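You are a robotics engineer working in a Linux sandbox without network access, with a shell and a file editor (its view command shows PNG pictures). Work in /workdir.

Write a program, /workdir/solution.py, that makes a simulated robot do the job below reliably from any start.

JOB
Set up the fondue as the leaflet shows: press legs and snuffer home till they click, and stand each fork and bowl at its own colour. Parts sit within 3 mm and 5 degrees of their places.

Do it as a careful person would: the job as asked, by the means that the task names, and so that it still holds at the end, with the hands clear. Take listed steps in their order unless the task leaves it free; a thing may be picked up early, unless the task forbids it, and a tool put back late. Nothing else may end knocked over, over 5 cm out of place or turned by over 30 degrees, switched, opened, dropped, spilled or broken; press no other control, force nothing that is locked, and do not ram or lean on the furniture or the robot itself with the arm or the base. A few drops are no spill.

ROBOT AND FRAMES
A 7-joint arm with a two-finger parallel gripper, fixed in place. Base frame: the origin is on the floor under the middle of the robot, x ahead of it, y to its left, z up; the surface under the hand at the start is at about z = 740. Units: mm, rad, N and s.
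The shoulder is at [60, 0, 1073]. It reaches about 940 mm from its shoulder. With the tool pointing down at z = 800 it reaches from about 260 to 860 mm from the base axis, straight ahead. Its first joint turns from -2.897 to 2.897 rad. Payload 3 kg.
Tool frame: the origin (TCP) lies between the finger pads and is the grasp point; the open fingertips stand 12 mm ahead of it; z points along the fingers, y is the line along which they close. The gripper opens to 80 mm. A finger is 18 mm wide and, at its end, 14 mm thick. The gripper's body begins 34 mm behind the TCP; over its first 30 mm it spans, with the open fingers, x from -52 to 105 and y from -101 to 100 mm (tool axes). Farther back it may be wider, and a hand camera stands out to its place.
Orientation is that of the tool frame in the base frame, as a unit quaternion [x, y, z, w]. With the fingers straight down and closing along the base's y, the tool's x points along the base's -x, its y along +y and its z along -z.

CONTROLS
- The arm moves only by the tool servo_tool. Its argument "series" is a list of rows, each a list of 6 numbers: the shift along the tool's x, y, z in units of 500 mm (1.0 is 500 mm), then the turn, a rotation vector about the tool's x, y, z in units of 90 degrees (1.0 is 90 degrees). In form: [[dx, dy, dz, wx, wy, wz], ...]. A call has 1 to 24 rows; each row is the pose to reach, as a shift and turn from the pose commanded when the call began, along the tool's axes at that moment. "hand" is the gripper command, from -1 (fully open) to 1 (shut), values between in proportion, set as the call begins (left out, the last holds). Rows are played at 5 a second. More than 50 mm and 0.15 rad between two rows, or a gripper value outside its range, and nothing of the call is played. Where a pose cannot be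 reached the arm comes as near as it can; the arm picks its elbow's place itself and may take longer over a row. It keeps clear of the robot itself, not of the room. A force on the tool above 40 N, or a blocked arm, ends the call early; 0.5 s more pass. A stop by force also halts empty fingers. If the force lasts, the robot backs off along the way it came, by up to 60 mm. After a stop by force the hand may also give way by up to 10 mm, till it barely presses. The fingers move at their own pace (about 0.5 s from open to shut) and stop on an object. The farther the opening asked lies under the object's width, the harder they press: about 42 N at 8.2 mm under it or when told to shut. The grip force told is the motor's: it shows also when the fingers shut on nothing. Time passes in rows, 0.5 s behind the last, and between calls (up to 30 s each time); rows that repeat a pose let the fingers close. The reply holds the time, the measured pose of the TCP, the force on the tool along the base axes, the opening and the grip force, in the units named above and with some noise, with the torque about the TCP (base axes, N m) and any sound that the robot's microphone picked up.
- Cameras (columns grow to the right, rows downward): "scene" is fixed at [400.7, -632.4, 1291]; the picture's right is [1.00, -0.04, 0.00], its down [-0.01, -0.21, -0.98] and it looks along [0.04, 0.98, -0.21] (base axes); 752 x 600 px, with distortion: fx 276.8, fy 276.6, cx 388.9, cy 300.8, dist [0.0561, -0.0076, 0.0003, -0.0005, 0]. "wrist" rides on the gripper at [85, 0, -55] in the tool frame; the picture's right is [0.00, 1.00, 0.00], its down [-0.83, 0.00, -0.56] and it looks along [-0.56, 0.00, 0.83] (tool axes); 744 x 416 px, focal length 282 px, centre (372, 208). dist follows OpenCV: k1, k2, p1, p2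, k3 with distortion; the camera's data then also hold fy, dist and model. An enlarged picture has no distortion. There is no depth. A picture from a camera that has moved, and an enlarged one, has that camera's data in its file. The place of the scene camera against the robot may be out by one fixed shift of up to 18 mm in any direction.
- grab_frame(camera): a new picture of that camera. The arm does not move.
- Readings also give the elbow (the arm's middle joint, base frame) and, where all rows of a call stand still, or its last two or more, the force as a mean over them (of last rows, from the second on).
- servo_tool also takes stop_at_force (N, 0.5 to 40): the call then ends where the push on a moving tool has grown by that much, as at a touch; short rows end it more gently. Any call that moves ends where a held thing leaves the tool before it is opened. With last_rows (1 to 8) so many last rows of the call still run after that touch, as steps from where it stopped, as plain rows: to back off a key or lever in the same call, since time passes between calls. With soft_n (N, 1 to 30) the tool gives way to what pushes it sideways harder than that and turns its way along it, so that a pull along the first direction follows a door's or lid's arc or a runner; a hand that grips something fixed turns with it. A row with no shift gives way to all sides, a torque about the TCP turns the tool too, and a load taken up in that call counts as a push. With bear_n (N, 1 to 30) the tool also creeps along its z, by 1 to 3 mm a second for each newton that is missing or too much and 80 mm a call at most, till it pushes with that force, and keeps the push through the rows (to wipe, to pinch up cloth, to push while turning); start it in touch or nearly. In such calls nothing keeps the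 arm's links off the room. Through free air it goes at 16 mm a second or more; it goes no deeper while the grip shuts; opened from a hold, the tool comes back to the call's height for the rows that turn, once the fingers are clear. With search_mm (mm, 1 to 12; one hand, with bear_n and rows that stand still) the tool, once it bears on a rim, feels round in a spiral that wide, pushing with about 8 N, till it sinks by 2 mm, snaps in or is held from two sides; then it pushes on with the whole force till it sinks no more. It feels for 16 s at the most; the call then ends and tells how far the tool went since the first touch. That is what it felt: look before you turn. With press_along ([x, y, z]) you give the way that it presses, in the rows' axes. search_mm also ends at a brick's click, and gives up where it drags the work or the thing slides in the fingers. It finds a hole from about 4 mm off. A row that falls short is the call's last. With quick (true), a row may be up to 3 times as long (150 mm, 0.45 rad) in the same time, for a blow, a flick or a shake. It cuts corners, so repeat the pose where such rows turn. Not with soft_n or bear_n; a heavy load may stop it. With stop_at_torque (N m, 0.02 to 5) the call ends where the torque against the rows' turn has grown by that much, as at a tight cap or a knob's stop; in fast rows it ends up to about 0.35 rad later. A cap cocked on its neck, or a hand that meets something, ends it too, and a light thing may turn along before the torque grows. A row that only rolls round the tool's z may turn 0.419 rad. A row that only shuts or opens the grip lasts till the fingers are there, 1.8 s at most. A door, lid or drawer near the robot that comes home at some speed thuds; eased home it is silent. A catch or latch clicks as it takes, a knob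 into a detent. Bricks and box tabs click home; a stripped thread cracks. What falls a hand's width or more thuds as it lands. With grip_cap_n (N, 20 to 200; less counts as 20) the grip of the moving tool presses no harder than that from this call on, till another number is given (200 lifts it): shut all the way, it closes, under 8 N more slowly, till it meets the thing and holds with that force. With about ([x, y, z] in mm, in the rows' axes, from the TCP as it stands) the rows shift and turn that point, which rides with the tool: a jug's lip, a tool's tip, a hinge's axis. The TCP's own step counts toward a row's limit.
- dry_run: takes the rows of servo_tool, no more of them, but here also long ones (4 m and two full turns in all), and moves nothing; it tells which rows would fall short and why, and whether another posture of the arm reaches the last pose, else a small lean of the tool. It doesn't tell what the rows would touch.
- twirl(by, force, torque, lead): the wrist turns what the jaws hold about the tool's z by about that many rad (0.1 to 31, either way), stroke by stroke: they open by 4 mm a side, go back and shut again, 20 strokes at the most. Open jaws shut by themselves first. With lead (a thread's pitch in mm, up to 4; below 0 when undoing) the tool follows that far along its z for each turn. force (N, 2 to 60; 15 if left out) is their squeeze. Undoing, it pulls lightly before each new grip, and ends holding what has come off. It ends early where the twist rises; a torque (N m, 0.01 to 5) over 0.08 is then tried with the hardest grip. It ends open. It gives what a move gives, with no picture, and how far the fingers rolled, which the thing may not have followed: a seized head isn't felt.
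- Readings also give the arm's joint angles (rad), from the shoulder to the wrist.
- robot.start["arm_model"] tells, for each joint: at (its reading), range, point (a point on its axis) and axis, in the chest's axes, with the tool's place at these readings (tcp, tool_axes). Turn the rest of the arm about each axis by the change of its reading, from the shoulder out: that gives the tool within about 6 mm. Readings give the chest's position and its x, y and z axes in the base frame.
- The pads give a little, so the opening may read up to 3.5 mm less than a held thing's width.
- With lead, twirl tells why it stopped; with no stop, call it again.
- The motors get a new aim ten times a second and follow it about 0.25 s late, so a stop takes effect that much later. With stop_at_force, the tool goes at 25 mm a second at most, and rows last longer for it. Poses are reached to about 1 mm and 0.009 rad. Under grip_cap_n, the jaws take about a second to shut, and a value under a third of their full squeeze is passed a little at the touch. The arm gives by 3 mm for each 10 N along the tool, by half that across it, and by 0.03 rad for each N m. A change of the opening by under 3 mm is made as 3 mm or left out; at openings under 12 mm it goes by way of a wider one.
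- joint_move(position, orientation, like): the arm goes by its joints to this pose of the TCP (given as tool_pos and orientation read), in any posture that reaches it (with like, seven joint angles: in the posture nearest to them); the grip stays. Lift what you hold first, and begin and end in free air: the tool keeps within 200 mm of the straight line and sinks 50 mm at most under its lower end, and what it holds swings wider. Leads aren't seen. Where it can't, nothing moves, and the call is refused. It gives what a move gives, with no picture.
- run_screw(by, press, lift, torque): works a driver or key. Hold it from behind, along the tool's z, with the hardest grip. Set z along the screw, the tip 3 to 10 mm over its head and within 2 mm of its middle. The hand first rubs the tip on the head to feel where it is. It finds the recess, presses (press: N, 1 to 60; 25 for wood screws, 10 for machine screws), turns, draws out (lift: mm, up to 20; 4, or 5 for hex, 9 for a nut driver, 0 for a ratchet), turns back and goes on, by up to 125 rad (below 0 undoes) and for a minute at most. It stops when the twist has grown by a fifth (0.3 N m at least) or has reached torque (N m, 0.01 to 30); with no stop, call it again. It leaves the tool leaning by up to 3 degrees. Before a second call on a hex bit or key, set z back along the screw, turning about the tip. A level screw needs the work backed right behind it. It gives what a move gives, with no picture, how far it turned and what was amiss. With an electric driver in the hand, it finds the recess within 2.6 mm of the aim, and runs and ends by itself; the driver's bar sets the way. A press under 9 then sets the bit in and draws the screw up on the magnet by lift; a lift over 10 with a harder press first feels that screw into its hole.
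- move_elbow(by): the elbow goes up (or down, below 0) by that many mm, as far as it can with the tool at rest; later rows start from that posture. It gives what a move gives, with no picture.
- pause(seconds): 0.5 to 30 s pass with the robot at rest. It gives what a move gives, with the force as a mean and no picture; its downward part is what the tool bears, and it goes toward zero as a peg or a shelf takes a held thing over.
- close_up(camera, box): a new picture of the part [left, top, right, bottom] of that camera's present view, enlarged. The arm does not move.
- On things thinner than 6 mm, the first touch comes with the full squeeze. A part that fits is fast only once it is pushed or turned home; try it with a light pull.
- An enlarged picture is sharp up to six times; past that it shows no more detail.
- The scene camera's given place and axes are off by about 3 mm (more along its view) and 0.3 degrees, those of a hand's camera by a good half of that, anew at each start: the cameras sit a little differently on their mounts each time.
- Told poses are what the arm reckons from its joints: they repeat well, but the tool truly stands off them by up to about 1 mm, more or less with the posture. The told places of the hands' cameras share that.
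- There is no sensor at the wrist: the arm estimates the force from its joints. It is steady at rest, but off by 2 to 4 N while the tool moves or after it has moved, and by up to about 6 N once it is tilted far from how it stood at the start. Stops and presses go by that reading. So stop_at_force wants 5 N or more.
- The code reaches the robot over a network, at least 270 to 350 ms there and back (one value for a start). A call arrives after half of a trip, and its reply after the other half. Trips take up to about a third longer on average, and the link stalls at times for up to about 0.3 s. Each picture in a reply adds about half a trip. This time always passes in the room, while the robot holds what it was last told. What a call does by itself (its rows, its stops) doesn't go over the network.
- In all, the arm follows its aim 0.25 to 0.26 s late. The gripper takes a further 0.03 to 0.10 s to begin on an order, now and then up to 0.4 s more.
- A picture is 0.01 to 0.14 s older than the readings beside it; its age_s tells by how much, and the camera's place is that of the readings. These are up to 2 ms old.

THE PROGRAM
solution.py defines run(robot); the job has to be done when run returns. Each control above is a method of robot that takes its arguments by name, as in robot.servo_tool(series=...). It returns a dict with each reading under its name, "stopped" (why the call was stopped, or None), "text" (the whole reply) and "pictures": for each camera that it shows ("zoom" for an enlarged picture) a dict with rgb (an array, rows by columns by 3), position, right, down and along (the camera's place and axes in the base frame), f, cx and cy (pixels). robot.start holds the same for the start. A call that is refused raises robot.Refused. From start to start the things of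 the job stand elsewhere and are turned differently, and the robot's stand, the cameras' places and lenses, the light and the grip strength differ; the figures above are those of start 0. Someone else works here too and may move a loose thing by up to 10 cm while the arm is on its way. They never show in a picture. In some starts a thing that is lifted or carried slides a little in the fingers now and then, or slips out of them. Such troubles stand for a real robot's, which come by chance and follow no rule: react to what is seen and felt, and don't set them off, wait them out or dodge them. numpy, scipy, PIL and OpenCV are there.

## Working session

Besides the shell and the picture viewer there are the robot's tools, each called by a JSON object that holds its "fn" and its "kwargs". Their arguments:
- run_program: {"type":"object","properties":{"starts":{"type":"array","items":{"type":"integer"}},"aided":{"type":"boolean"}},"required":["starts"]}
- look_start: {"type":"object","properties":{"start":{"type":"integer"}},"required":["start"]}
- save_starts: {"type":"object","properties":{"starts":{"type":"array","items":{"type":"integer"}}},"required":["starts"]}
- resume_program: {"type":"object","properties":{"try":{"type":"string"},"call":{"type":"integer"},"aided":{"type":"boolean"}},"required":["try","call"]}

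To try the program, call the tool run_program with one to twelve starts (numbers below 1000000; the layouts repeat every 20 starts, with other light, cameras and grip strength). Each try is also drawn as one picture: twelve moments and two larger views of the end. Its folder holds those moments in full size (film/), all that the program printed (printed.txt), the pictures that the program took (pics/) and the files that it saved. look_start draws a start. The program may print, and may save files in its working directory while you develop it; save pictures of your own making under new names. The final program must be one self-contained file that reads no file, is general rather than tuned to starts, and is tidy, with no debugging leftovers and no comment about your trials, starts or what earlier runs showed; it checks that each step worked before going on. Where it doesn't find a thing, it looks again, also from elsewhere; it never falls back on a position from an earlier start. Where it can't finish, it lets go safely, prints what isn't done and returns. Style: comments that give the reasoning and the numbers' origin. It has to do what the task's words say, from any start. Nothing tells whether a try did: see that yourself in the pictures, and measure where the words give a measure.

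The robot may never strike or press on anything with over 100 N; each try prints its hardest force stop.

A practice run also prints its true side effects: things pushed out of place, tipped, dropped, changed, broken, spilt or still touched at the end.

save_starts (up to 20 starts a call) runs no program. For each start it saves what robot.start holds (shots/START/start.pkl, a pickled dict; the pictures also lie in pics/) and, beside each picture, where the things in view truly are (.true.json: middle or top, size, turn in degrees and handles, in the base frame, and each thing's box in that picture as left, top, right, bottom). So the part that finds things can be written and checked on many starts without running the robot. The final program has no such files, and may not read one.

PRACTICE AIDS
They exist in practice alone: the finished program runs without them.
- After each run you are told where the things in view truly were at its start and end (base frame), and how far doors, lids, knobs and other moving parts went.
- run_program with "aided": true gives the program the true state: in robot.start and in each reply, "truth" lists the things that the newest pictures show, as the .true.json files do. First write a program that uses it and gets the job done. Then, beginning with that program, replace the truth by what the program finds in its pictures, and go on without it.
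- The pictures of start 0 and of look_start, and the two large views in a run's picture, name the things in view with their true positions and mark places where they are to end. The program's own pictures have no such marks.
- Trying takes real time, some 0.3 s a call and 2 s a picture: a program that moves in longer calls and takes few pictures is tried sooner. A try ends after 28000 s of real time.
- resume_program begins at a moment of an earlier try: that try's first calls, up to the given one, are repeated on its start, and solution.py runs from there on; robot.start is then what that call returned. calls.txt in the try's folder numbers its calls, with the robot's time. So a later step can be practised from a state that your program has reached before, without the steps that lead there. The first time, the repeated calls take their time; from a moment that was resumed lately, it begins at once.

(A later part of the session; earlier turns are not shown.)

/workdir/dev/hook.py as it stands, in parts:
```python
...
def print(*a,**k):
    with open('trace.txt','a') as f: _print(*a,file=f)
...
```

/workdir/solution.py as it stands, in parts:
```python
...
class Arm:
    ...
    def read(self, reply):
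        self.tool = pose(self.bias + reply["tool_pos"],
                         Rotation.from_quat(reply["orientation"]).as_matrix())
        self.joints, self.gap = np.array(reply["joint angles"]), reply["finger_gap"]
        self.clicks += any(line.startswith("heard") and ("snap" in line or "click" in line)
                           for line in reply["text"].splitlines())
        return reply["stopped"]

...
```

View /tmp/ends038_0.png

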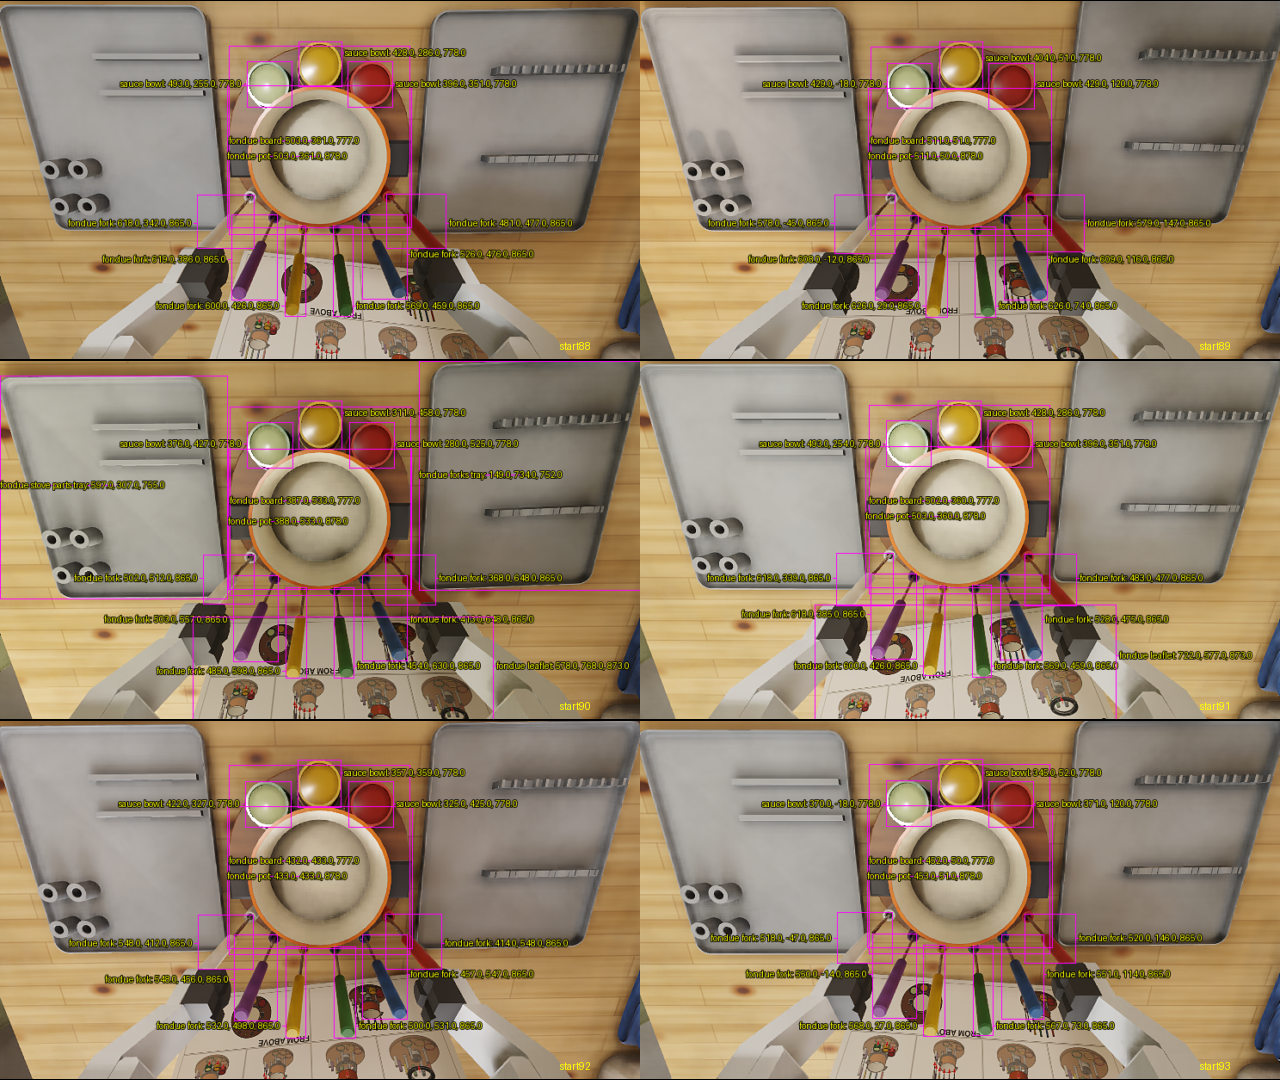

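View /tmp/ends038_1.png

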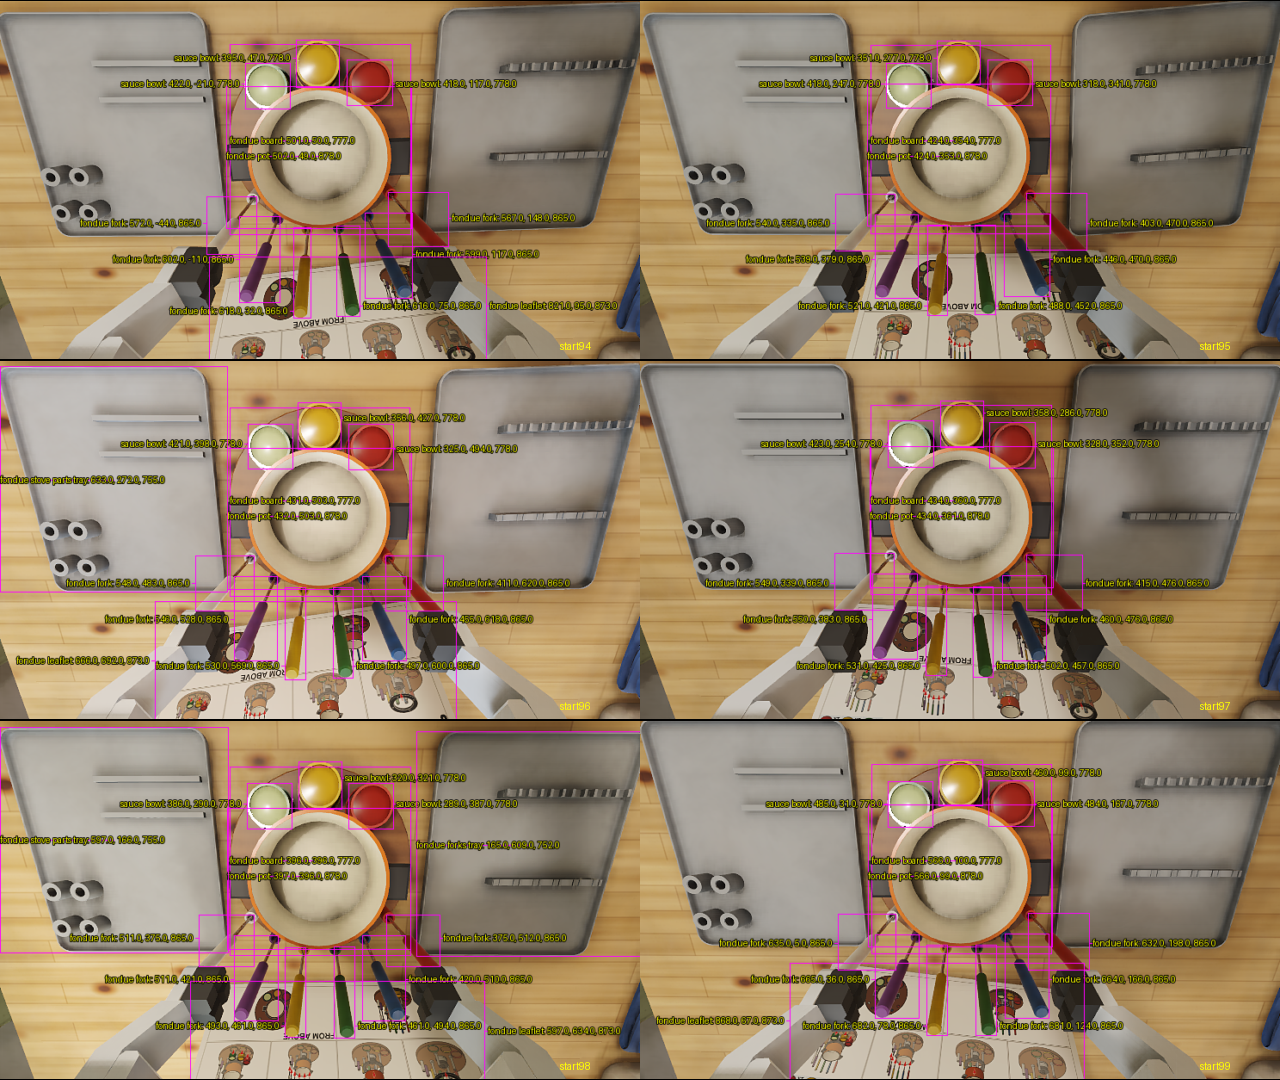

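```bash
cd /workdir && kill 8829; sleep 1; ps -o pid,cmd -p 8829; cmp solution.py /tmp/solution_v038.py && echo unchanged; python3 -c "import ast;ast.parse(open('solution.py').read());print('parses')"; grep -nE "\bopen\(|pickle|imwrite|\.save\(|truth|np\.load" solution.py; wc -l solution.py
```

```text
  PID CMD
 8829 [bash] <defunct>
unchanged
parses
2058 solution.py
```

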